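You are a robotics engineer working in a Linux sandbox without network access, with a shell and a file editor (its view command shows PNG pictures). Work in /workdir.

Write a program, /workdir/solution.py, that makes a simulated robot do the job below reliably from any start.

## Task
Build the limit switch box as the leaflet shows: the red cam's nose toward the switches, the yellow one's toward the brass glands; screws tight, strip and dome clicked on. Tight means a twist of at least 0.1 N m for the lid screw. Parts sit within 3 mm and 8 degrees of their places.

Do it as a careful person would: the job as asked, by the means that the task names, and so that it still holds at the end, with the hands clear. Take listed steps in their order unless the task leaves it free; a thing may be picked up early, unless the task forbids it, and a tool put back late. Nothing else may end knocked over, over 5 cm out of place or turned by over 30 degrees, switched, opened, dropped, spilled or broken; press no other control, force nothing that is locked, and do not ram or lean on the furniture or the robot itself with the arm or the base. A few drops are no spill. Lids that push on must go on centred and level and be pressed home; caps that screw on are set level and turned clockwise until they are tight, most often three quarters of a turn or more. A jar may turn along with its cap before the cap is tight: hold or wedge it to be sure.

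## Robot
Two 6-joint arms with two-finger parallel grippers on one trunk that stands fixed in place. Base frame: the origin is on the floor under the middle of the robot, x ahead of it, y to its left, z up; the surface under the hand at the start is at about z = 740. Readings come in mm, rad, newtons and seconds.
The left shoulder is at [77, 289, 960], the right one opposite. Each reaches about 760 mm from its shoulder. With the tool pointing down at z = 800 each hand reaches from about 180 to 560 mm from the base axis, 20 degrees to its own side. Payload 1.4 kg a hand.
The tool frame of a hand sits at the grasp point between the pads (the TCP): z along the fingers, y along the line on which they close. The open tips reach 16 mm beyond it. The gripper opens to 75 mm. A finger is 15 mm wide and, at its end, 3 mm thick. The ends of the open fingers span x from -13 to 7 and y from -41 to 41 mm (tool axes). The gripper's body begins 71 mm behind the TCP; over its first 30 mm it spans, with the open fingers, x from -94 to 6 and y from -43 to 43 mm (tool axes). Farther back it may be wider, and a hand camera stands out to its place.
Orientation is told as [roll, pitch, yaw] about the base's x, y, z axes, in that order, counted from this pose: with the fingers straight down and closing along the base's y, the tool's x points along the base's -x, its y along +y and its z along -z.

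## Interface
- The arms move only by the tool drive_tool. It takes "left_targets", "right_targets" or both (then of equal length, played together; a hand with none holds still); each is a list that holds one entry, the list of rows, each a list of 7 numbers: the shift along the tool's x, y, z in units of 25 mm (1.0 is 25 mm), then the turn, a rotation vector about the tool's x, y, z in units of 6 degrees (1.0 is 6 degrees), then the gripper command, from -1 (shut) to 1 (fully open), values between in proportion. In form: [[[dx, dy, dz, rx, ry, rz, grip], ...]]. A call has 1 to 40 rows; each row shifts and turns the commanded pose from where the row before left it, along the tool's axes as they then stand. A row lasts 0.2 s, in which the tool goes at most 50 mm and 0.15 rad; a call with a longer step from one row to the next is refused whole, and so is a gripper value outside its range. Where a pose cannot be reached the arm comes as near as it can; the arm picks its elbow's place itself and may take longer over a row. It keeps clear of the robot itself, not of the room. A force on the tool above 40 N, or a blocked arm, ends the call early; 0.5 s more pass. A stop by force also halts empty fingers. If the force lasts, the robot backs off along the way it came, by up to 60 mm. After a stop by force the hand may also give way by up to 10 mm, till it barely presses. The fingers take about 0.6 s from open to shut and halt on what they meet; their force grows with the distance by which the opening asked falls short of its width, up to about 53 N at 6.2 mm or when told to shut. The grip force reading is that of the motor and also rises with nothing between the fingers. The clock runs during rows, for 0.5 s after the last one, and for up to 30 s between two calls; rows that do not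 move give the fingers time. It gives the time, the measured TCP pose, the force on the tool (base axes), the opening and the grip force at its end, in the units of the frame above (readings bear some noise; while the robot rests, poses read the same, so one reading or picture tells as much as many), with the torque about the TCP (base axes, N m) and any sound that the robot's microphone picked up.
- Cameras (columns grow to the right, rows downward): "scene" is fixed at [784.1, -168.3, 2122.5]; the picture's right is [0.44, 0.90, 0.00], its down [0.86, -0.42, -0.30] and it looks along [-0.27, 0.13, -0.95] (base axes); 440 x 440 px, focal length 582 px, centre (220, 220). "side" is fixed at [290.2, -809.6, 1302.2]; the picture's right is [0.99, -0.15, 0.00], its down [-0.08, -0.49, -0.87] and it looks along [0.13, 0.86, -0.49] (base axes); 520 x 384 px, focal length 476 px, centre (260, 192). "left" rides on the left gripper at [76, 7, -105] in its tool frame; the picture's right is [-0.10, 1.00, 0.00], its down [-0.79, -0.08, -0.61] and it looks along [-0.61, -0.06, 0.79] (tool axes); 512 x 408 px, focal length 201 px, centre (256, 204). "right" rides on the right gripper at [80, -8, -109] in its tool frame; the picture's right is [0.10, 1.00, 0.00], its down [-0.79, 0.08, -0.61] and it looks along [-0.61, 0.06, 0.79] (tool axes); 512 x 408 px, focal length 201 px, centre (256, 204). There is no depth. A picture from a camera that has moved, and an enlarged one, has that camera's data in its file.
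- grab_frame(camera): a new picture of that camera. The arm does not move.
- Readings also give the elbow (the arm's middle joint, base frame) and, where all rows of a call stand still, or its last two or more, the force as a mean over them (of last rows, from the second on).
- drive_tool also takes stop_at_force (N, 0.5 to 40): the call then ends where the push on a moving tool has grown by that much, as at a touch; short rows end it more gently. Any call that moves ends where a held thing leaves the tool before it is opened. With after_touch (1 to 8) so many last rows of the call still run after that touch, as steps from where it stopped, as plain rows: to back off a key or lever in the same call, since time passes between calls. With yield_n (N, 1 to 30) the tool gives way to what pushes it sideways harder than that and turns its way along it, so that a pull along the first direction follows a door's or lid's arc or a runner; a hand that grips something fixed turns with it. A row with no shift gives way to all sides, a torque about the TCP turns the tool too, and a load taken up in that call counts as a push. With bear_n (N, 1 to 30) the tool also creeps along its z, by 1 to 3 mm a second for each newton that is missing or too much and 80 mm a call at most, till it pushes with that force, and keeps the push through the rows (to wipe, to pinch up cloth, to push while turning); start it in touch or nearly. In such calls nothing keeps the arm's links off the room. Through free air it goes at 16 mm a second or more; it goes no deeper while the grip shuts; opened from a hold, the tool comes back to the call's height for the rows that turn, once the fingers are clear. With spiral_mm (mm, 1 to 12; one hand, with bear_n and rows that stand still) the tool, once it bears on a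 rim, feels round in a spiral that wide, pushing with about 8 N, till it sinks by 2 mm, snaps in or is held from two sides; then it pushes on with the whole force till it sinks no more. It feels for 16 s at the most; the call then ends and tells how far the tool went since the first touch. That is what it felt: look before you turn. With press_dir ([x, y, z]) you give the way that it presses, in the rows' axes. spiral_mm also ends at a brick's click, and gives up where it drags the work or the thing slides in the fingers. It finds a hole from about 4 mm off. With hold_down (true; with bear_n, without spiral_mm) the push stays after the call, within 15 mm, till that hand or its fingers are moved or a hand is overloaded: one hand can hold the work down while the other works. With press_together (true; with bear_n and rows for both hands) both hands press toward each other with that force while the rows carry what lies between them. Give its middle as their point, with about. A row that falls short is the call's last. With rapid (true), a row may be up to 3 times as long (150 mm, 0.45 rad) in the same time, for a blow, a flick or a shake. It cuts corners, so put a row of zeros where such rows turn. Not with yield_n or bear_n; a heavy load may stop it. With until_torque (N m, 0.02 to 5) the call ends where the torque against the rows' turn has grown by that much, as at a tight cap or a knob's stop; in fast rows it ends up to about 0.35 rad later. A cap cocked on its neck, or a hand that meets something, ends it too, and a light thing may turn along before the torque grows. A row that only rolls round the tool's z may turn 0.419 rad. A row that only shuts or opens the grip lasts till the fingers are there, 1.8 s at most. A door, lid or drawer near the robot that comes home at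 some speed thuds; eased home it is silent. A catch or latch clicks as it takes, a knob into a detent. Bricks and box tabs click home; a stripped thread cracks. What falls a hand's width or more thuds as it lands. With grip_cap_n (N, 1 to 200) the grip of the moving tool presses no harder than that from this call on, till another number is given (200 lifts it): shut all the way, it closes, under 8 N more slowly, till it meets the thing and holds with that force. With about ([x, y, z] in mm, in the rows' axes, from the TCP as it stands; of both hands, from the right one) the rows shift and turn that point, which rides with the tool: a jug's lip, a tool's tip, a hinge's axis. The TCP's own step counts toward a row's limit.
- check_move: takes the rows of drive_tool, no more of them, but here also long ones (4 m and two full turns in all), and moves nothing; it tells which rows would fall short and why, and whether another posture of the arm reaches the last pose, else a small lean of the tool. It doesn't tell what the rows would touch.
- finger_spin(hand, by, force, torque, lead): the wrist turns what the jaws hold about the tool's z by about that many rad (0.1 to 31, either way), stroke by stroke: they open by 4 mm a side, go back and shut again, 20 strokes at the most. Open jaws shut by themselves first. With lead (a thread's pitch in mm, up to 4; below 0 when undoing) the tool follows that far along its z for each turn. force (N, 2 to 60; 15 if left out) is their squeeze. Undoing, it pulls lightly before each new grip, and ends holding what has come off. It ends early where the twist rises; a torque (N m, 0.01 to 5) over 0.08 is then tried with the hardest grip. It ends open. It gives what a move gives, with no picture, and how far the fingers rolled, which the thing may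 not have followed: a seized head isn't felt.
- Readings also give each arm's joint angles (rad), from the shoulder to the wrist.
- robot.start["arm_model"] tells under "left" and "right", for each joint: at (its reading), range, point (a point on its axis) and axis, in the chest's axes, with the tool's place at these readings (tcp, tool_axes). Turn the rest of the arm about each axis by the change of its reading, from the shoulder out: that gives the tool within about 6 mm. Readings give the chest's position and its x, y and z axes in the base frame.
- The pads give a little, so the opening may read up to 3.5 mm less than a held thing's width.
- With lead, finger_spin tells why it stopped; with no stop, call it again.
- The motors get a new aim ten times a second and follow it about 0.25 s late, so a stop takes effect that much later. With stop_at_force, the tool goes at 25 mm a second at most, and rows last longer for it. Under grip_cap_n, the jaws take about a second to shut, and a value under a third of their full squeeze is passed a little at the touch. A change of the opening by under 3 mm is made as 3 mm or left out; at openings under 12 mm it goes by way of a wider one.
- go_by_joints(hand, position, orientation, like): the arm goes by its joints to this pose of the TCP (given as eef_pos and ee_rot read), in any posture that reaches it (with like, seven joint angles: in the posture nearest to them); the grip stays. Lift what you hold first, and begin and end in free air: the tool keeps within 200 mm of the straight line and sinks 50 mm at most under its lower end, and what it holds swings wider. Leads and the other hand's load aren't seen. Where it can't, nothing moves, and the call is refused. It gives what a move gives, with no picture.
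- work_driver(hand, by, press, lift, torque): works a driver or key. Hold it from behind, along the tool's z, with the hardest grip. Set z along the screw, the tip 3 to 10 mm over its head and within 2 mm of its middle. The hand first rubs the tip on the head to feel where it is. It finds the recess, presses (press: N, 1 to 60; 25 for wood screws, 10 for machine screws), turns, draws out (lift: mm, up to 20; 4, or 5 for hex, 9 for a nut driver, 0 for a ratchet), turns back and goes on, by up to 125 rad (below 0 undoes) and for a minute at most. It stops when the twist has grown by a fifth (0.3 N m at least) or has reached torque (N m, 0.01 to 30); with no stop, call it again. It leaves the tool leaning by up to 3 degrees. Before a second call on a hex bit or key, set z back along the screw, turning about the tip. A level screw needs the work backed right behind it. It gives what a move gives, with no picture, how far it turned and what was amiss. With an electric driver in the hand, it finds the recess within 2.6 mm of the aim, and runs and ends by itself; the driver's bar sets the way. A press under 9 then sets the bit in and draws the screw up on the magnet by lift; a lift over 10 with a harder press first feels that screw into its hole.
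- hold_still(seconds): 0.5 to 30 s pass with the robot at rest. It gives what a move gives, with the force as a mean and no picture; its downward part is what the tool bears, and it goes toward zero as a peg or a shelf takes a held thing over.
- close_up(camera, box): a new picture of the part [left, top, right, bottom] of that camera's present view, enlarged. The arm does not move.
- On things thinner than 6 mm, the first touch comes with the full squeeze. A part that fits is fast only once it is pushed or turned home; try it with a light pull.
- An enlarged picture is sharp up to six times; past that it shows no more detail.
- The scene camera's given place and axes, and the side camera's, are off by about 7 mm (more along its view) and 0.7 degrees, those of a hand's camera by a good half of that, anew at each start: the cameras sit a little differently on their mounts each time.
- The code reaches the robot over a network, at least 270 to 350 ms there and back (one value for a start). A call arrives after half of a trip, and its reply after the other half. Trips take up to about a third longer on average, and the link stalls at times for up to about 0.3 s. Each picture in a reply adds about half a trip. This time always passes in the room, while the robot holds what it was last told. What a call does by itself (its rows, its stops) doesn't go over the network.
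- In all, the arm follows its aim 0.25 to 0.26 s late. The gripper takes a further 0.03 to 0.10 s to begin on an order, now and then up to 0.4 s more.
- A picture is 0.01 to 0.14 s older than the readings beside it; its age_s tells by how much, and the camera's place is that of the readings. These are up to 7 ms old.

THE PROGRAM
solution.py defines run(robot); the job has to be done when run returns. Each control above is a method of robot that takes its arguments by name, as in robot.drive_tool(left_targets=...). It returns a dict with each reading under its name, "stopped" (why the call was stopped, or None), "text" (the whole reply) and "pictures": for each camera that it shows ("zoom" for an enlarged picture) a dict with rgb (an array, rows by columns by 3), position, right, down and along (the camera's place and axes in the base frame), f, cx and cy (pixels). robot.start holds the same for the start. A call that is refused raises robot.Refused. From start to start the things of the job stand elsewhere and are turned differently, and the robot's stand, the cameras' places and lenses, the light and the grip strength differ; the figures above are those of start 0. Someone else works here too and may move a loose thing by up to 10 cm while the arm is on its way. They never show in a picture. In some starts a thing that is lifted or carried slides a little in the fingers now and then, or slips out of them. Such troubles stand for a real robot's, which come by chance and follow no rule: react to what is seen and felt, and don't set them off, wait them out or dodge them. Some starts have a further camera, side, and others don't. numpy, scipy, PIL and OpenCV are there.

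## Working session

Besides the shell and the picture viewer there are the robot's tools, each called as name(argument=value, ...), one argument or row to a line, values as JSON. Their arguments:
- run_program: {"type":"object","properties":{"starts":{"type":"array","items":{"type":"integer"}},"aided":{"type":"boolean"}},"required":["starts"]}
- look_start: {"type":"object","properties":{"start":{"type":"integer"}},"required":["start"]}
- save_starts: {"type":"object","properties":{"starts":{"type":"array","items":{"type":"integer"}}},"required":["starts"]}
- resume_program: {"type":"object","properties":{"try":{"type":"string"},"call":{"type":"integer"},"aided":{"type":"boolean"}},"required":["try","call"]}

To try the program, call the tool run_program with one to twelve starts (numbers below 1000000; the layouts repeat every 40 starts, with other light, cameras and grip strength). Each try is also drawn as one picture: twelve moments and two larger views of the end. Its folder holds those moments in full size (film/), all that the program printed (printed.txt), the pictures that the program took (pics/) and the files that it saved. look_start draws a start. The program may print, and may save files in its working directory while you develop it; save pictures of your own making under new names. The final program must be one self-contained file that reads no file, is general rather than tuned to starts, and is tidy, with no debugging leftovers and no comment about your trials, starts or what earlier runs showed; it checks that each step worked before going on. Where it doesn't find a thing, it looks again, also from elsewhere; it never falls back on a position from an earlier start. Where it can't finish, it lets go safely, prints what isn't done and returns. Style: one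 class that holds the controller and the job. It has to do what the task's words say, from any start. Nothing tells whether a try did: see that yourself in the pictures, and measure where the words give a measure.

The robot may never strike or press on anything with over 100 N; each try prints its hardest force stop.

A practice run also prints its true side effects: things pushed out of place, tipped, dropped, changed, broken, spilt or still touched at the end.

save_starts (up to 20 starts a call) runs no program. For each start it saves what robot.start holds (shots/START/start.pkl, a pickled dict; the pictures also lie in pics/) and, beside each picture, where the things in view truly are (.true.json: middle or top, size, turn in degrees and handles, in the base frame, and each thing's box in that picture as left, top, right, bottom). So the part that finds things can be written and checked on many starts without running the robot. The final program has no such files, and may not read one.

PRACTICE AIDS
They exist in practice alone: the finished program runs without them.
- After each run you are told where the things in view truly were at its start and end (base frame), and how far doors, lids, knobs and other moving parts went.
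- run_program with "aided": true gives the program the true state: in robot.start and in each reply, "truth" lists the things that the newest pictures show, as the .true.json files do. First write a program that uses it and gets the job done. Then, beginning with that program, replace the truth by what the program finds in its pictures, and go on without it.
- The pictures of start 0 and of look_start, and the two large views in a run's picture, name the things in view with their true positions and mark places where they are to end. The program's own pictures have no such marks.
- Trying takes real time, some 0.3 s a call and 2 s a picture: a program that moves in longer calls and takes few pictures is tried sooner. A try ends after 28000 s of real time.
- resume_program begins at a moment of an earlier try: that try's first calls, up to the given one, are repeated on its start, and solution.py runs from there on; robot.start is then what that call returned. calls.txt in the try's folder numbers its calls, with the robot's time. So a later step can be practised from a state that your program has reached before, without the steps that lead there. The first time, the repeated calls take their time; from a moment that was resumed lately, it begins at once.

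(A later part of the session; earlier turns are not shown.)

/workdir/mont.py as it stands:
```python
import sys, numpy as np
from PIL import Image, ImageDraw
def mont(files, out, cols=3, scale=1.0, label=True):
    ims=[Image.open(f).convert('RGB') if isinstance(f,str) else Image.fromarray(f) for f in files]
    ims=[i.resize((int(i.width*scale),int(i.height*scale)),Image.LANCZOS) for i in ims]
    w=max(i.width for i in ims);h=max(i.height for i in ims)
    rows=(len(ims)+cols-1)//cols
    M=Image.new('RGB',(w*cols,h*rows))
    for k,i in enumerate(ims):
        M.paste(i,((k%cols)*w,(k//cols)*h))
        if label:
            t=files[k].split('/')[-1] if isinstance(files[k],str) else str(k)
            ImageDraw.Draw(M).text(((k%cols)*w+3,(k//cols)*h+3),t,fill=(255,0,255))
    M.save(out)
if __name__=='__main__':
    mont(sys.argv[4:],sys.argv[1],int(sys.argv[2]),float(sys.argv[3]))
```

View /tmp/a.png

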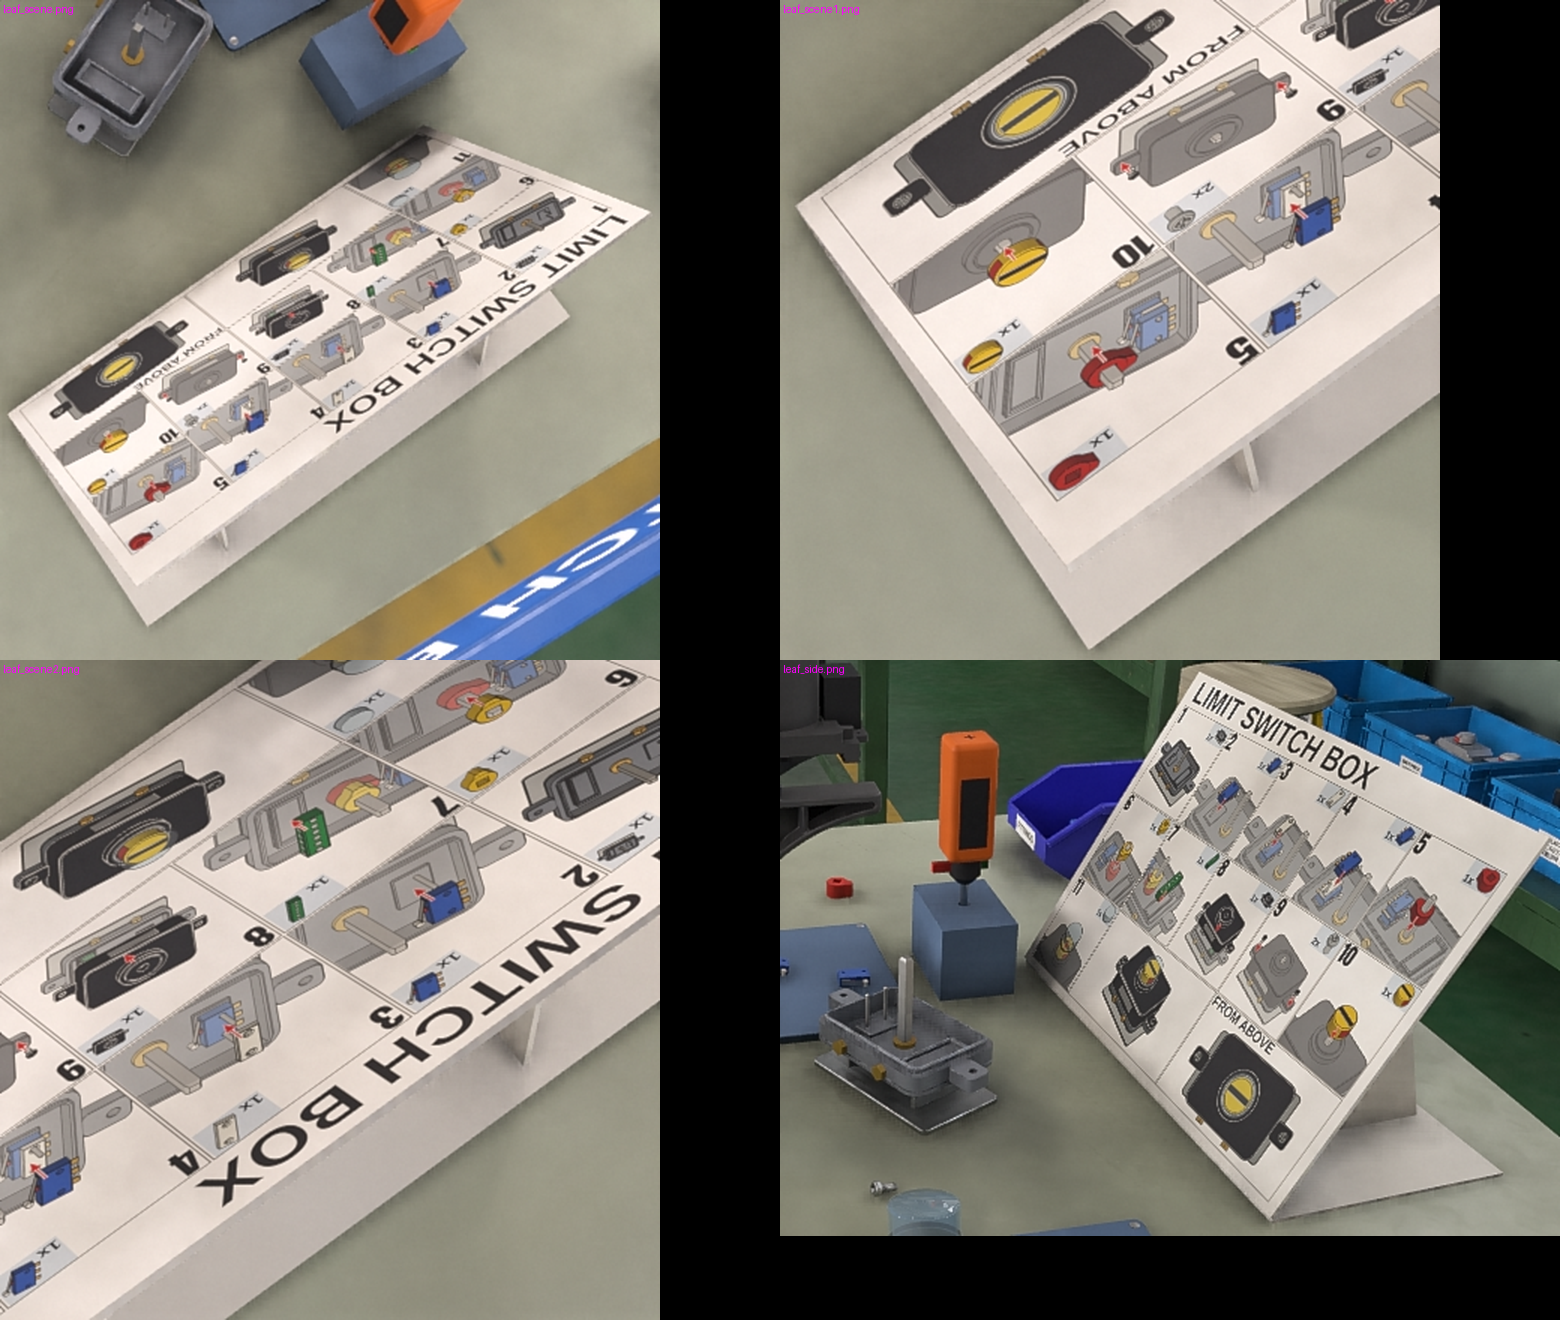

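View /tmp/b.png

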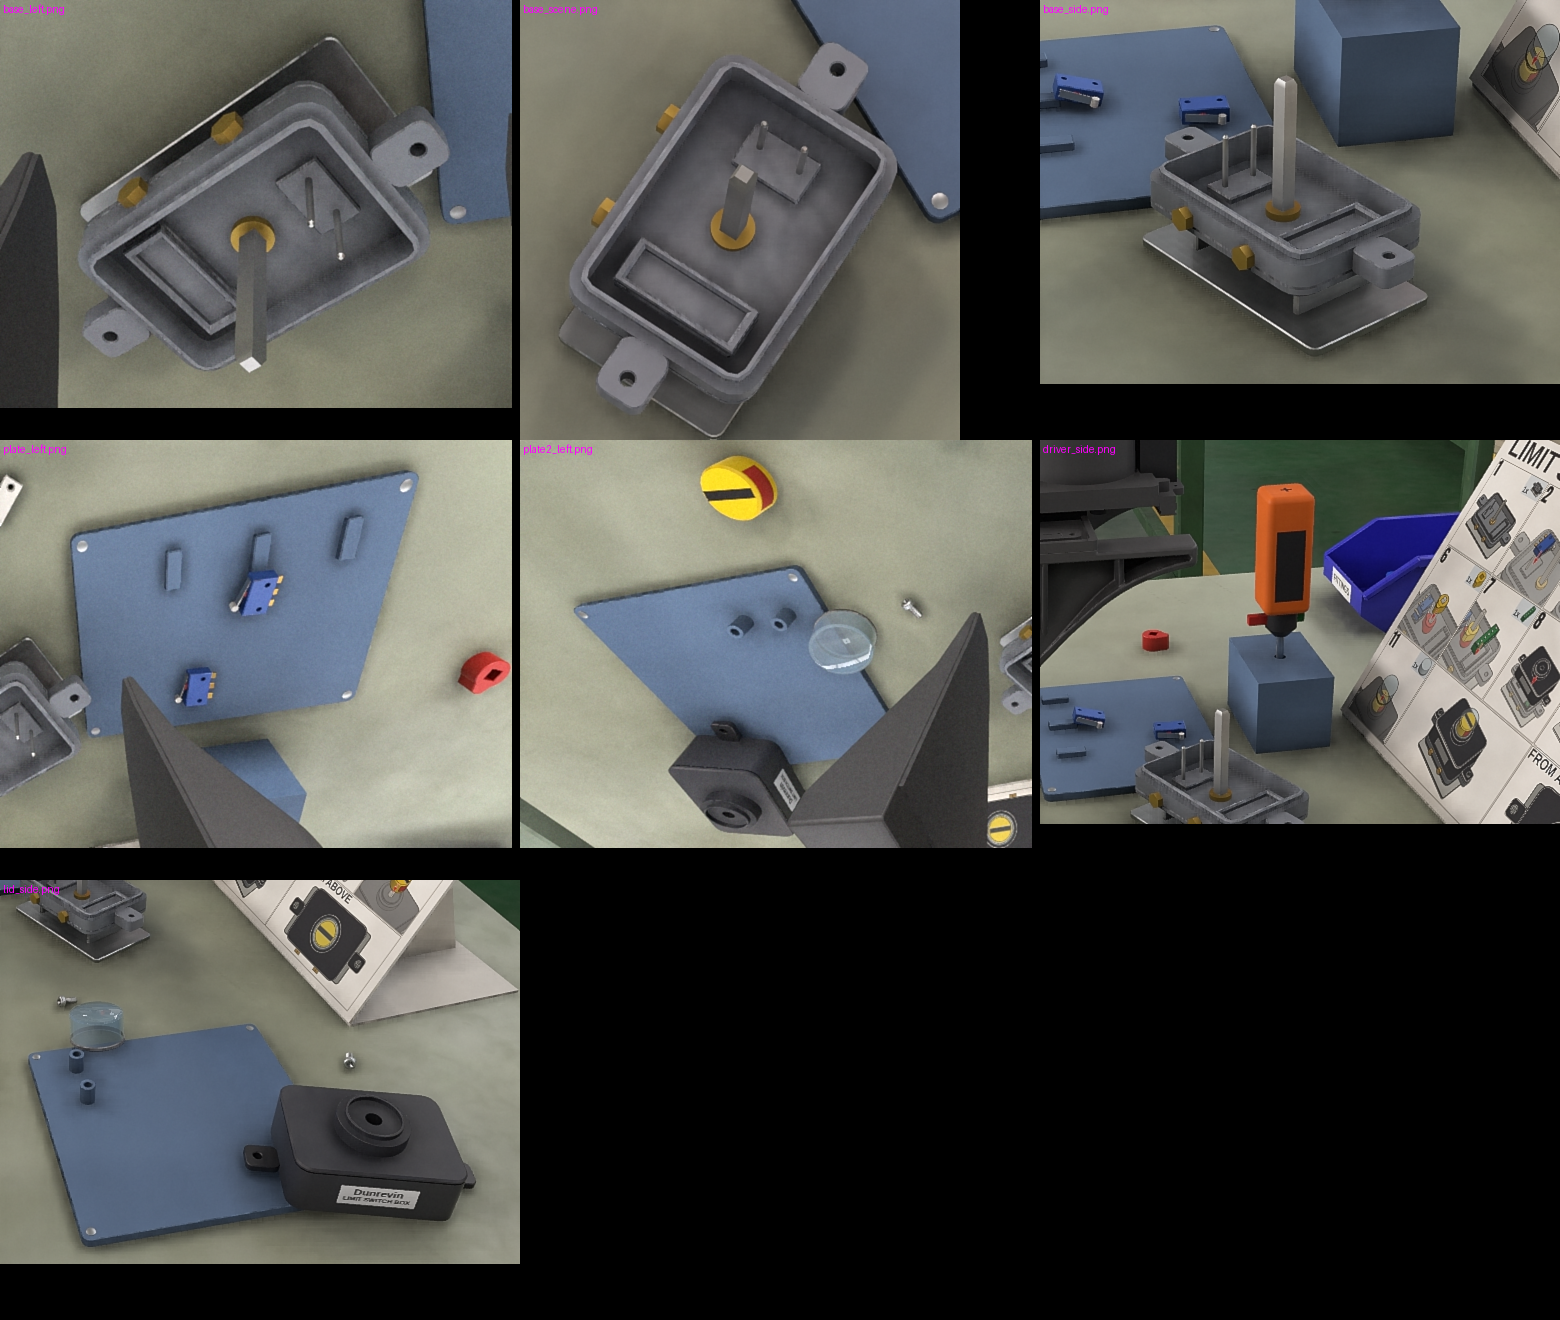

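```bash
cd /workdir; python3 - <<'EOF'
import pickle, json, numpy as np
from mont import mont
ims=[]
for s in range(40):
    d=pickle.load(open(f'shots/{s}/start.pkl','rb'))
    ims.append(d['pictures']['scene']['rgb'])
    th={}
    for c in d['pictures']:
        for t in json.load(open(f'shots/{s}/pics/000_{c}.true.json'))['things']:
            th[(t['name'],tuple(t['centre']))]=t
    p=d['pictures']['scene']
    print(s, list(d['pictures']), p['position'], p['f'], p['rgb'].shape, d['left_eef_pos'], d['right_eef_pos'], d['chest position'])
    print('    ', '; '.join(f"{t['name'].split()[-1] if 'cam' not in t['name'] else t['name'][:3]} {t['centre'][0]:.0f},{t['centre'][1]:.0f},{t['centre'][2]:.0f} y{t.get('yaw',0):.0f}"+(f" T{t['tilt']}" if t.get('tilt') and 'lid screw'!=t['name'] else '') for t in th.values() if not t['name'].startswith('way')), [t['now'] for t in th.values() if t['name'].startswith('way')])
mont(ims[:12],'/tmp/a.png',4,1)
mont(ims[12:24],'/tmp/b.png',4,1)
EOF
```

```text
0 ['scene', 'right', 'left', 'side'] [ 784.1 -168.3 2122.5] 582.5 (440, 440, 3) [317.1, 102.4, 978.5] [302.8, -138.8, 1021.8] [-0.1, -0.1, 959.7]
     base 465,75,796 y-60; switch 381,270,756 y-91 T14; switch 452,239,753 y-91; spacer 305,108,743 y-127; red 470,456,748 y-20; yel 269,285,748 y118; lid 611,-318,774 y-12 T4; drum 311,-150,752 y87; strip 274,26,748 y62; screw 660,-191,744 y12; screw 426,-67,744 y70; dome 442,-130,760 y103 T15; screwdriver 556,261,899 y-87; leaflet 746,78,873 y-82 [5.0]
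1 ['scene', 'right', 'left', 'side'] [ 209.1  111.7 1750. ] 479.5 (440, 440, 3) [308.3, 121.4, 978.0] [305.1, -132.7, 1004.0] [-0.1, -0.1, 960.0]
     base 440,34,796 y177; switch 344,359,757 y-106 T16; switch 378,284,753 y-96; spacer 339,117,743 y-87; red 255,314,748 y-84; yel 489,257,748 y-59; lid 522,-235,775 y4 T6; drum 431,-139,760 y-72; strip 410,374,756 y-46; screw 303,33,744 y-149; screw 237,42,744 y-163; dome 315,-259,755 y124; screwdriver 525,348,899 y-87; shaft 525,348,795 y0; leaflet 726,114,873 y-94 [5.0]
2 ['scene', 'right', 'left', 'side'] [ 628.3  436.7 2085.2] 604.4 (440, 440, 3) [333.2, 210.0, 977.5] [261.2, -77.3, 977.3] [0.1, 0.1, 960.0]
     base 431,76,796 y-80; switch 282,413,759 y-88; switch 293,305,759 y-73; spacer 365,419,751 y77; red 237,199,748 y53; yel 405,200,748 y139; lid 449,-308,773 y-122 T4; drum 600,-185,752 y13; strip 362,352,756 y-95; screw 513,149,744 y-154; screw 295,-105,744 y-66; dome 304,39,755 y-61; screwdriver 482,359,899 y-83; shaft 482,359,795 y0; leaflet 696,135,873 y-75 [5.0]
3 ['scene', 'right', 'left', 'side'] [ 750.6  526.6 1572.4] 371.2 (440, 440, 3) [271.6, 30.1, 978.6] [279.5, -278.4, 978.1] [-0.1, 0.0, 960.0]
     base 312,-62,796 y15; switch 369,256,753 y-81; switch 397,184,753 y-68; spacer 221,296,743 y-67; red 419,64,748 y-125; yel 485,323,748 y-21; lid 505,-345,776 y-34 T5; drum 446,-185,760 y1; strip 474,408,748 y-23; screw 355,-421,744 y124; screw 257,-409,744 y-87; dome 243,-319,755 y-41; screwdriver 508,229,899 y-90; shaft 509,229,795 y0; leaflet 679,75,873 y-95 [5.0]
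4 ['scene', 'right', 'left', 'side'] [ 129.    17.8 1812.5] 371.3 (440, 440, 3) [299.5, 397.9, 974.2] [322.4, -225.0, 1006.4] [-0.2, 0.1, 959.9]
     base 398,-56,796 y-97; switch 394,237,753 y-76; switch 358,171,753 y-77; spacer 490,-44,743 y177; red 470,84,748 y76; yel 224,205,748 y-94; lid 466,-426,774 y-51 T4; drum 283,-341,760 y5; strip 304,-11,748 y179; screw 471,-89,744 y102; screw 374,-271,752 y113; dome 266,-181,759 y-139 T10; screwdriver 502,198,899 y-93; shaft 503,198,795 y0 [5.0]
5 ['scene', 'right', 'left', 'side'] [ 296.4  218.9 1813.7] 417.6 (440, 440, 3) [274.6, 6.9, 979.4] [327.7, -297.5, 978.3] [-0.0, 0.0, 960.1]
     base 514,-165,796 y-50; switch 486,153,753 y-111; switch 481,93,753 y-116; spacer 613,298,743 y2; red 326,85,748 y161; yel 338,228,748 y-133; lid 504,-409,777 y-108; drum 374,-14,752 y-109; strip 315,-219,748 y81; screw 311,-281,744 y-129; screw 364,-507,744 y-174; dome 314,-443,755 y-118; screwdriver 618,122,899 y-97; shaft 619,122,795 y0 [5.0]
6 ['scene', 'right', 'left', 'side'] [ 600.3 -394.2 2082.9] 604.4 (440, 440, 3) [268.2, 52.7, 1013.8] [309.6, -243.6, 1026.9] [-0.0, 0.1, 960.0]
     base 409,-113,796 y91; switch 374,236,753 y-55; switch 414,174,753 y-71; spacer 548,69,743 y-30; red 384,89,753 y65 T26; yel 236,154,748 y120; lid 561,-371,775 y-42 T5; drum 255,-397,752 y-3; strip 531,-2,748 y-135; screw 267,13,744 y122; screw 262,-325,744 y-96; dome 517,-229,763 y129; screwdriver 515,205,899 y-87; shaft 516,205,795 y0 [5.0]
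7 ['scene', 'right', 'left', 'side'] [ 110.8  211.1 2118.8] 604.4 (440, 440, 3) [263.3, 73.8, 978.3] [301.8, -146.6, 1014.2] [0.0, 0.0, 960.1]
     base 474,44,796 y-20; switch 458,238,753 y-77; switch 469,164,753 y-96; spacer 448,284,751 y180; red 540,385,748 y-159; yel 338,244,748 y111; lid 528,-357,777 y-94; drum 443,-164,756 y49 T15; strip 427,-75,748 y-59; screw 452,-430,744 y-77; dome 369,-338,755 y-14; screwdriver 620,220,899 y-89; shaft 621,220,795 y0 [5.0]
8 ['scene', 'right', 'left', 'side'] [1018.   479.7 1398.8] 358.0 (440, 440, 3) [291.9, 417.3, 976.4] [301.3, -254.9, 978.0] [-0.0, 0.0, 960.1]
     base 451,-66,796 y175; switch 447,114,753 y-73; switch 386,84,754 y-86 T4; spacer 424,316,743 y131; red 429,167,756 y-178; yel 613,25,748 y-21; lid 509,-469,774 y26 T6; drum 388,-187,752 y15; strip 674,167,748 y-127; screw 267,-407,744 y75; dome 279,-236,755 y173; screwdriver 579,119,899 y-95 [5.0]
9 ['scene', 'right', 'left', 'side'] [ 162.9 -162.1 2148.2] 540.4 (440, 440, 3) [298.8, 150.8, 978.0] [298.3, -151.1, 978.2] [-0.0, -0.2, 960.0]
     base 575,198,796 y-177; switch 516,319,753 y-103; switch 453,354,759 y-104; spacer 409,55,743 y107; red 537,394,756 y92; yel 341,499,748 y-161; lid 471,-265,774 y-178 T4; drum 351,89,752 y6; strip 439,515,748 y-153; dome 544,17,755 y124; screwdriver 640,351,899 y-85; shaft 641,351,795 y0 [5.0]
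10 ['scene', 'right', 'left', 'side'] [ 260.4  -25.9 2197.9] 554.4 (440, 440, 3) [310.8, 363.6, 974.1] [312.0, -326.4, 977.2] [0.1, 0.0, 959.9]
     base 538,-155,796 y-86; switch 494,92,753 y-121; switch 433,99,759 y-94; spacer 415,-219,743 y-168; red 454,-23,748 y-128; yel 600,-26,748 y-127; lid 553,-376,777 y-94; drum 340,-166,752 y174; strip 331,144,748 y83; screw 345,-223,744 y-137; screw 406,-15,744 y102; dome 436,-534,755 y115; screwdriver 634,120,899 y-94 [5.0]
11 ['scene', 'right', 'left', 'side'] [ 629.2  154.3 1832. ] 480.8 (440, 440, 3) [308.0, 126.2, 978.4] [308.3, -125.4, 977.5] [-0.0, -0.1, 960.0]
     base 357,132,796 y4; switch 444,360,753 y-115; switch 444,285,753 y-111; spacer 481,82,743 y-112; red 654,378,748 y46; yel 461,234,756 y150; lid 506,-290,777 y-100; drum 256,-138,752 y-49; strip 602,73,748 y-49; screw 511,39,744 y61; dome 287,23,755 y80; screwdriver 595,279,899 y-96; shaft 595,279,795 y0 [5.0]
12 ['scene', 'right', 'left', 'side'] [ 766.8 -241.4 2048. ] 604.4 (440, 440, 3) [272.9, 15.9, 978.9] [322.2, -276.1, 978.0] [-0.0, 0.0, 960.0]
     base 458,-98,796 y-147; switch 374,260,753 y-69; switch 321,176,759 y-107; spacer 546,35,743 y-138; red 386,34,748 y-163; yel 276,0,748 y-139; lid 446,-394,776 y111; drum 389,-247,760 y-116; strip 303,-55,748 y-53; screw 221,-42,744 y-121; screw 305,-103,744 y-170; dome 214,-175,755 y141; screwdriver 516,207,899 y-92; shaft 516,207,795 y0; leaflet 698,-90,873 y-84 [5.0]
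13 ['scene', 'right', 'left', 'side'] [ 194.   304.9 1755.1] 525.4 (440, 440, 3) [289.1, 419.3, 975.5] [335.7, -206.6, 977.9] [0.1, -0.0, 960.0]
     base 429,-95,796 y-142; switch 446,247,753 y-101; switch 411,176,753 y-83; spacer 281,33,743 y-76; red 415,81,748 y-108; yel 502,51,748 y-62; lid 504,-332,777 y-106; drum 360,-281,760 y42; strip 498,198,756 y-146; screw 331,96,744 y-173; screw 458,58,744 y-152; dome 267,-221,755 y-134; screwdriver 580,207,899 y-97; shaft 581,207,795 y0; leaflet 740,-135,873 y-92 [5.0]
14 ['scene', 'right', 'left', 'side'] [ 133.7  -81.7 1797.1] 441.4 (440, 440, 3) [316.6, 110.1, 978.3] [320.6, -229.5, 978.2] [0.1, 0.1, 960.0]
     base 398,60,796 y113; switch 328,323,753 y-109; switch 312,243,753 y-69; spacer 243,-92,743 y-127; red 233,103,748 y-77; yel 470,422,748 y-141; lid 522,-258,775 y5 T4; drum 369,-183,760 y108; strip 196,246,748 y20; screw 286,-6,744 y-55; screw 317,-72,744 y-126; dome 188,-283,755 y0; screwdriver 482,274,899 y-89; shaft 483,274,795 y0; leaflet 684,73,873 y-78 [5.0]
15 ['scene', 'right', 'left', 'side'] [  55.4  187.7 2190.6] 562.0 (440, 440, 3) [322.6, 228.8, 978.3] [271.4, -21.9, 977.7] [-0.1, 0.1, 959.9]
     base 369,227,796 y174; switch 438,353,753 y-100; switch 398,405,753 y-71; spacer 567,78,743 y128; red 440,572,748 y141; yel 402,130,748 y-46; lid 324,-43,769 y-103; drum 498,100,752 y167; strip 506,473,747 y9 T90; screw 542,171,744 y130; screw 394,-179,749 y-163; dome 410,-304,755 y167; screwdriver 560,390,899 y-86; shaft 561,390,795 y0 [5.0]
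16 ['scene', 'right', 'left', 'side'] [ 552.7  -88.9 1817.7] 504.0 (440, 440, 3) [339.8, 201.3, 977.9] [265.2, -61.4, 977.9] [0.2, -0.1, 960.1]
     base 511,149,796 y-161; switch 442,303,753 y-64; switch 386,248,759 y-85; spacer 310,136,743 y-4; red 461,475,748 y-170; yel 507,46,748 y106; lid 588,-157,777 y84; drum 342,-168,752 y22; strip 479,-150,756 y98; screw 447,30,744 y-71; screw 440,-214,752 y-105; dome 438,-330,760 y-170 T15; screwdriver 579,294,899 y-86 [5.0]
17 ['scene', 'right', 'left', 'side'] [ 473.6 -210.8 2121.1] 604.4 (440, 440, 3) [268.3, 44.1, 1003.2] [326.9, -219.2, 1001.1] [0.1, 0.1, 960.0]
     base 361,-59,796 y-90; switch 361,192,756 y-90 T14; switch 382,122,753 y-77; spacer 268,19,743 y-84; red 240,257,748 y65; yel 490,276,750 y104 T90; lid 466,-313,777 y-22; drum 524,-143,752 y-148; strip 412,-192,748 y-120; screw 438,-12,744 y139; screw 479,-201,744 y94; dome 246,-365,755 y134; screwdriver 535,163,899 y-91; shaft 536,163,795 y0; leaflet 727,-102,873 y-102 [5.0]
18 ['scene', 'right', 'left', 'side'] [ 544.5  -57.6 1817.5] 454.4 (440, 440, 3) [259.4, 83.0, 1003.3] [245.3, -118.2, 1030.2] [0.0, -0.1, 960.1]
     base 460,-41,796 y125; switch 465,297,753 y-71; switch 400,229,758 y-85 T20; spacer 330,125,743 y88; red 474,244,756 y94; yel 532,302,748 y153; lid 484,-337,776 y-91; drum 341,-328,752 y-41; strip 522,349,754 y107 T14; screw 293,74,744 y-172; screw 606,83,744 y-9; dome 285,10,755 y-24; screwdriver 581,267,899 y-90; shaft 582,267,795 y0 [5.0]
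19 ['scene', 'right', 'left', 'side'] [ 542.6  413.8 2100.9] 604.4 (440, 440, 3) [261.9, 78.7, 978.6] [296.9, -150.9, 978.2] [0.1, -0.1, 960.2]
     base 323,18,796 y-36; switch 346,311,753 y-72; switch 326,256,753 y-95; spacer 211,139,743 y21; red 454,407,748 y-70; yel 339,201,756 y-139; lid 536,-260,774 y-153 T5; drum 519,66,752 y-68; strip 411,153,748 y-43; screw 450,-45,744 y128; screw 323,-107,750 y172; dome 530,-10,755 y-93; screwdriver 485,302,899 y-87; shaft 486,302,795 y0 [5.0]
20 ['scene', 'right', 'left', 'side'] [ 286.4   20.4 1820.7] 394.6 (440, 440, 3) [300.3, 400.1, 976.0] [307.8, -246.6, 978.2] [0.2, -0.0, 960.0]
     base 515,-116,796 y-110; switch 443,205,753 y-66; switch 408,131,753 y-112; spacer 358,-66,743 y-13; red 501,334,748 y-72; yel 515,194,754 y16 T28; lid 540,-363,777 y96; drum 364,-146,752 y164; strip 595,260,748 y-34; screw 318,-5,744 y122; screw 326,-339,744 y129; dome 280,-204,755 y-97; screwdriver 575,175,899 y-91; shaft 575,175,795 y0 [5.0]
21 ['scene', 'right', 'left', 'side'] [ 880.6  253.2 2089.5] 560.5 (440, 440, 3) [290.7, 165.3, 978.6] [318.4, -100.4, 977.8] [-0.1, 0.2, 960.1]
     base 425,97,796 y117; switch 404,340,753 y-69; switch 390,240,754 y-104 T5; spacer 474,451,743 y2; red 621,131,748 y144; yel 481,239,756 y-113; lid 539,-280,776 y107; drum 353,-83,752 y118; strip 282,223,748 y128; screw 580,-46,744 y-65; screw 442,-85,744 y168; dome 421,-304,760 y-43 T13; screwdriver 580,307,899 y-86; shaft 581,307,795 y0 [5.0]
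22 ['scene', 'right', 'left', 'side'] [ 561.4 -149.  1762.2] 476.7 (440, 440, 3) [262.6, 70.4, 1006.5] [312.8, -240.7, 978.3] [-0.2, -0.0, 960.0]
     base 476,29,796 y-87; switch 348,231,753 y-110; switch 296,193,753 y-85; spacer 311,150,751 y116; red 206,78,748 y-37; yel 407,198,756 y141; lid 487,-291,777 y-85; drum 383,-362,760 y-52; strip 380,-98,748 y134; screw 578,-377,744 y-88; dome 360,-470,755 y-36; screwdriver 484,210,899 y-85; shaft 485,210,795 y0; leaflet 697,-122,873 y-85 [5.0]
23 ['scene', 'right', 'left', 'side'] [ 510.    15.8 2148.1] 604.4 (440, 440, 3) [307.9, 131.3, 978.2] [310.2, -120.1, 977.7] [0.0, 0.0, 960.0]
     base 337,-14,796 y105; switch 446,260,753 y-82; switch 459,321,753 y-103; spacer 446,171,743 y-79; red 441,51,748 y62; yel 517,292,754 y-172 T30; lid 560,-186,777 y73; drum 481,-347,752 y156; strip 316,396,748 y103; screw 456,124,744 y166; screw 334,142,744 y62; dome 355,-202,755 y65; screwdriver 578,302,899 y-85; shaft 579,302,795 y0 [5.0]
24 ['scene', 'right', 'left', 'side'] [ 696.6 -115.2 1758.8] 412.8 (440, 440, 3) [272.3, 18.4, 978.8] [309.6, -362.1, 978.2] [-0.1, -0.0, 960.0]
     base 455,4,796 y86; switch 269,209,759 y-99; switch 326,205,753 y-109; spacer 328,-112,743 y146; red 177,299,748 y-86; yel 253,66,748 y175; lid 433,-313,777 y-49; drum 283,-283,756 y19 T13; strip 176,-20,748 y-141; screw 514,-459,744 y-97; screw 262,-374,744 y91; dome 290,-202,759 y-71 T11; screwdriver 464,209,899 y-85; shaft 465,209,795 y0; leaflet 685,18,873 y-82 [5.0]
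25 ['scene', 'right', 'left', 'side'] [ 362.4 -242.1 2089. ] 604.4 (440, 440, 3) [267.3, 57.3, 978.6] [298.2, -150.5, 977.8] [-0.0, -0.2, 959.9]
     base 312,-33,796 y-152; switch 417,255,753 y-120; switch 384,186,753 y-96; spacer 405,306,751 y140; red 405,81,748 y-140; yel 513,130,748 y62; lid 472,-257,777 y81; drum 478,15,752 y-143; strip 269,168,748 y-133; screw 322,-196,752 y-71; screw 213,-324,744 y75; dome 350,-278,763 y8; screwdriver 526,236,899 y-96; shaft 527,235,795 y0; leaflet 662,-65,873 y-98 [5.0]
26 ['scene', 'right', 'left', 'side'] [ 555.5   89.3 1789. ] 531.5 (440, 440, 3) [273.4, 10.2, 979.0] [324.1, -225.1, 978.1] [0.0, -0.0, 959.9]
     base 346,-137,796 y-5; switch 397,212,754 y-89 T5; switch 449,112,753 y-94; spacer 306,96,743 y4; red 372,46,754 y118 T28; yel 405,-3,748 y-113; lid 539,-68,769 y-54; drum 472,-530,752 y-142; strip 500,246,756 y135; screw 455,-340,752 y-122; screw 538,-403,752 y-54; dome 570,-259,763 y84; screwdriver 591,148,899 y-91; shaft 592,148,795 y0 [5.0]
27 ['scene', 'right', 'left', 'side'] [ 191.7   77.2 1821.3] 470.3 (440, 440, 3) [251.8, 470.4, 1019.8] [314.8, -111.0, 977.9] [0.1, -0.0, 960.0]
     base 593,85,796 y161; switch 504,200,753 y-74; switch 479,271,753 y-82; spacer 436,169,751 y19; red 364,186,748 y68; yel 571,307,756 y-24; lid 631,-240,777 y-86; drum 628,-76,752 y84; strip 414,-59,748 y-17; screw 342,19,744 y-119; screw 477,-211,752 y-179; dome 520,-373,759 y-180 T11 []
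28 ['scene', 'right', 'left', 'side'] [ 627.7   22.  1757.4] 455.4 (440, 440, 3) [264.1, 73.3, 978.3] [280.4, -182.1, 1033.4] [-0.1, 0.1, 960.0]
     base 506,91,796 y-116; switch 437,341,753 y-85; switch 425,286,753 y-119; spacer 286,120,743 y-179; red 385,163,751 y-152 T25; yel 360,67,748 y-126; lid 513,-226,777 y-90; drum 294,44,752 y-78; strip 309,283,752 y52 T11; screw 491,-373,744 y-153; screw 398,-22,744 y-131; dome 327,-65,755 y-38; screwdriver 559,274,899 y-90 [5.0]
29 ['scene', 'right', 'left', 'side'] [ 710.4  -10.  1760.2] 478.1 (440, 440, 3) [294.7, 159.0, 978.4] [262.7, -73.0, 1019.1] [0.1, -0.0, 960.0]
     base 465,111,796 y-4; switch 405,357,753 y-88; switch 389,280,758 y-99 T22; spacer 289,239,743 y-3; red 494,350,756 y-20; yel 599,159,748 y-30; lid 632,-266,774 y-10 T4; drum 311,5,752 y163; strip 288,134,748 y-84; screw 362,-32,744 y140; screw 406,9,744 y-170; dome 320,-367,755 y-82; screwdriver 571,324,899 y-88; shaft 572,324,795 y0 [5.0]
30 ['scene', 'right', 'left', 'side'] [ 749.9  -86.1 2064.1] 604.4 (440, 440, 3) [306.9, 128.8, 977.4] [293.5, -158.7, 977.0] [-0.1, -0.1, 960.1]
     base 413,30,796 y-90; switch 408,343,753 y-87; switch 414,284,753 y-75; spacer 291,-8,743 y-115; red 416,172,748 y-29; yel 516,30,748 y108; lid 433,-233,777 y-106; drum 260,52,752 y-89; strip 523,126,748 y56; screw 346,166,744 y90; screw 304,124,744 y-7; dome 287,-316,759 y-1 T11; screwdriver 541,284,899 y-96; shaft 542,284,795 y0; leaflet 706,54,873 y-111 [5.0]
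31 ['scene', 'right', 'left', 'side'] [ 597.5 -233.  1746.2] 445.1 (440, 440, 3) [315.3, 112.8, 977.8] [292.9, -160.5, 1010.1] [0.1, 0.2, 959.9]
     base 598,10,796 y89; switch 495,349,753 y-101; switch 438,285,759 y-99; spacer 472,212,749 y-141 T24; red 659,172,748 y-79; yel 583,195,748 y-110; lid 593,-215,777 y-84; drum 463,-156,760 y7; strip 435,34,748 y-22; screw 455,-32,744 y72; screw 392,96,744 y-152; dome 361,-101,755 y-66; screwdriver 626,329,899 y-86; shaft 626,329,795 y0 [5.0]
32 ['scene', 'right', 'left', 'side'] [1081.1 -121.  1847.9] 597.0 (440, 440, 3) [264.6, 63.8, 979.9] [335.0, -305.8, 1004.8] [0.1, -0.1, 960.0]
     base 475,-39,796 y-80; switch 370,296,759 y-81; switch 439,241,753 y-98; spacer 243,226,743 y88; red 320,71,748 y-157; yel 224,-45,748 y-35; lid 517,-324,774 y83 T5; drum 455,111,752 y129; strip 283,6,748 y-110; screw 385,-394,744 y-70; screw 394,-180,752 y76; dome 313,-338,760 y-7 T14; screwdriver 554,256,899 y-95; shaft 555,256,795 y0 [5.0]
33 ['scene', 'right', 'left', 'side'] [ 791.8  269.9 2077.4] 556.6 (440, 440, 3) [263.5, 75.4, 978.4] [330.5, -214.3, 978.0] [0.1, -0.1, 959.9]
     base 565,-85,796 y-29; switch 440,218,753 y-97; switch 395,178,759 y-86; spacer 302,286,743 y167; red 393,114,756 y-86; yel 322,369,748 y127; lid 605,-306,777 y-73; drum 375,-141,752 y-126; strip 299,44,748 y-63; screw 446,-77,744 y-89; screw 513,-412,744 y147; dome 474,-253,763 y135; screwdriver 580,232,899 y-83; shaft 581,232,795 y0 [5.0]
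34 ['scene', 'right', 'left', 'side'] [ 313.6  197.3 1755.4] 492.9 (440, 440, 3) [296.1, 153.3, 1013.2] [318.1, -102.5, 978.1] [-0.0, -0.1, 960.0]
     base 408,74,796 y-12; switch 493,216,753 y-103; switch 490,290,753 y-123; spacer 567,159,743 y130; red 320,312,748 y-162; yel 533,350,756 y-178; lid 601,-152,777 y91; drum 568,69,752 y155; strip 641,145,748 y-64; screw 495,-65,744 y139; screw 422,-102,744 y105; dome 599,-352,755 y-124; screwdriver 623,283,899 y-87; shaft 624,283,795 y0 [5.0]
35 ['scene', 'right', 'left', 'side'] [ 216.2  312.1 1800. ] 471.6 (440, 440, 3) [283.4, 429.8, 978.6] [338.0, -203.3, 978.2] [0.0, 0.2, 960.0]
     base 472,47,796 y-4; switch 382,266,753 y-95; switch 432,211,753 y-85; spacer 475,172,751 y113; red 491,295,753 y45 T28; yel 563,406,748 y-28; lid 518,-378,774 y-89 T4; drum 460,-65,752 y-158; strip 403,143,753 y3 T13; screw 359,-239,744 y160; screw 313,-33,744 y-86; dome 382,-99,755 y136; screwdriver 553,269,899 y-85; shaft 554,269,795 y0 [5.0]
36 ['scene', 'right', 'left', 'side'] [ 634.4   71.4 1792.3] 377.7 (440, 440, 3) [268.2, 53.7, 998.6] [297.0, -296.9, 1010.1] [-0.0, 0.0, 960.1]
     base 449,-89,796 y-83; switch 382,231,753 y-97; switch 370,177,753 y-99; spacer 468,299,743 y51; red 336,11,748 y-74; yel 365,364,748 y-154; lid 564,-371,775 y107 T5; drum 262,-253,752 y12; strip 555,-24,748 y46; screw 366,-442,744 y-151; screw 255,3,744 y156; dome 296,-63,755 y-39; screwdriver 501,202,899 y-85; shaft 502,202,795 y0 [5.0]
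37 ['scene', 'right', 'left', 'side'] [ 718.8  -48.3 2154.9] 543.8 (440, 440, 3) [270.2, 41.7, 978.8] [322.8, -226.4, 978.2] [-0.0, 0.1, 960.0]
     base 285,-44,796 y-167; switch 371,288,753 y-69; switch 347,179,753 y-85; spacer 222,326,743 y166; red 209,236,748 y-131; yel 520,24,748 y-24; lid 501,-335,774 y163 T4; drum 355,-260,760 y19; strip 438,176,755 y68 T5; screw 483,-420,744 y12; screw 243,-170,744 y-95; dome 304,-420,755 y-43; screwdriver 500,209,899 y-95; shaft 501,209,795 y0; leaflet 674,-22,873 y-94 [5.0]
38 ['scene', 'right', 'left', 'side'] [ 545.4  -17.7 1860.5] 377.2 (440, 440, 3) [290.8, 421.1, 976.4] [307.4, -247.1, 999.1] [0.0, 0.1, 960.0]
     base 393,-106,796 y-74; switch 548,259,753 y-87; switch 481,165,754 y-87 T5; spacer 528,22,743 y-72; red 557,170,756 y-27; yel 609,-61,748 y126; lid 621,-371,776 y-21 T5; drum 470,-475,752 y-50; strip 376,88,748 y140; screw 450,69,744 y-138; dome 484,-283,763 y-33; screwdriver 672,200,899 y-94 []
39 ['scene', 'right', 'left', 'side'] [ 858.6   21.2 2200.3] 530.3 (440, 440, 3) [257.5, 93.8, 1007.9] [301.8, -140.6, 977.8] [-0.1, 0.0, 960.0]
     base 577,19,796 y177; switch 521,301,753 y-121; switch 502,194,753 y-77; spacer 339,415,743 y8; red 421,22,748 y-65; yel 607,332,748 y-57; lid 374,-414,773 y-67 T5; drum 621,-232,760 y-104; strip 369,98,748 y167; screw 520,-114,744 y113; dome 428,-152,760 y-99 T15; screwdriver 635,226,899 y-93 [5.0]
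```

View /tmp/a.png

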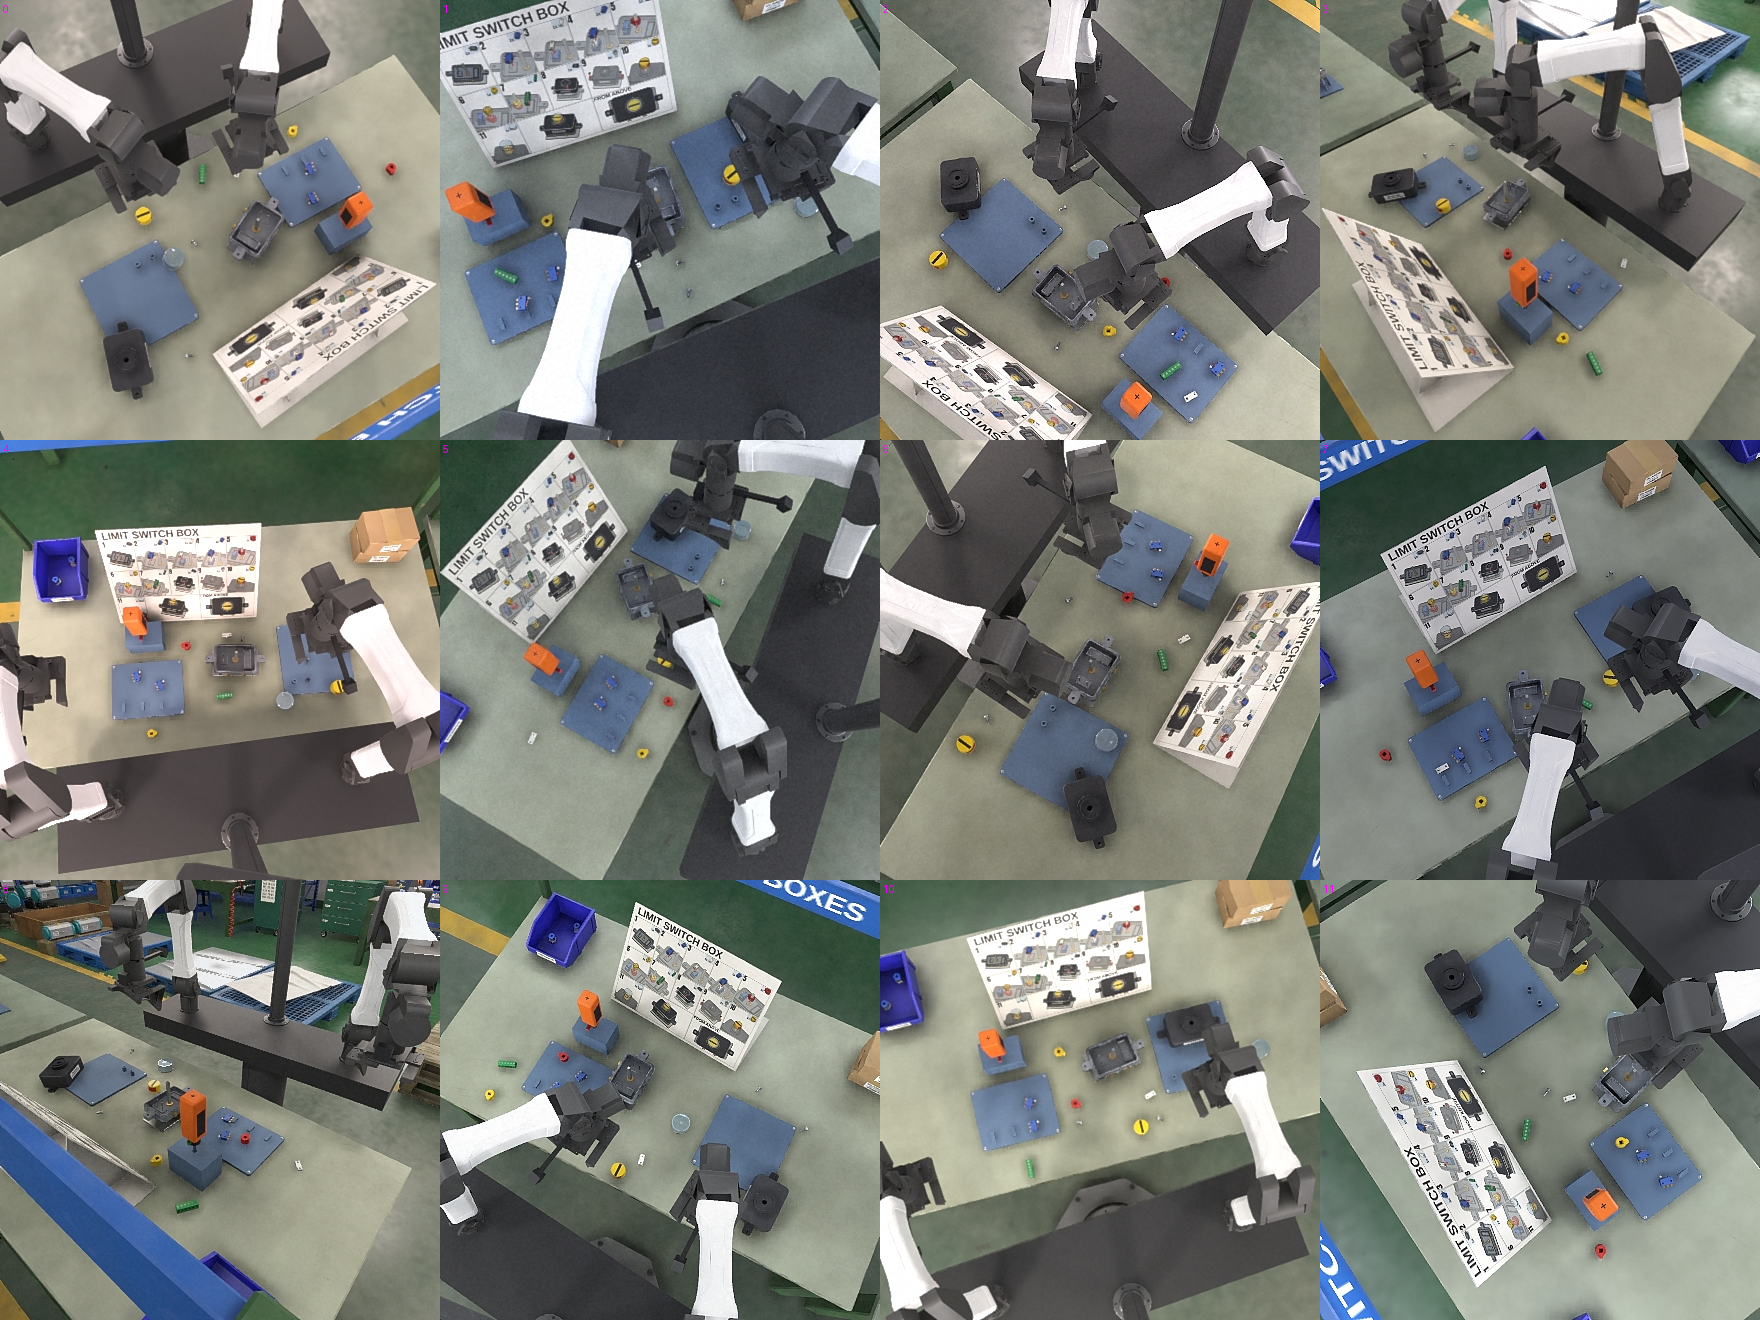

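```bash
cd /workdir; cat > solution.py <<'EOF'
import numpy as np, time
from PIL import Image
def run(robot):
    def cu(cam, box, name):
        r = robot.close_up(camera=cam, box=box)
        p = r['pictures']['zoom']
        Image.fromarray(p['rgb']).save(name+'.png')
        return r
    k=0
    for y in (18,65,110):
        for x in (0,55,110,165):
            r=cu('scene',[x,y,x+75,y+75],'leaf%02d'%k); k+=1
    print({k:v for k,v in r.items() if k!='pictures'})
    t=time.time()
    r=robot.drive_tool(left_targets=[[[0,0,0.2,0,0,0,1]]*5])
    print(time.time()-t, list(r['pictures']), {k:v for k,v in r.items() if k!='pictures'})
    r=robot.check_move(left_targets=[[[-20,0,0.2,0,0,0,1]]])
    print({k:v for k,v in r.items() if k!='pictures'})
    t=time.time()
    r=robot.hold_still(seconds=0.5)
    print(time.time()-t,{k:v for k,v in r.items() if k!='pictures'})
    t=time.time()
    r=robot.grab_frame(camera='left')
    print(time.time()-t,{k:v for k,v in r.items() if k!='pictures'}, {k:v for k,v in r['pictures']['left'].items() if k!='rgb'})
    print([a for a in dir(robot) if not a.startswith('_')])
EOF
```

```text
(no output)
```

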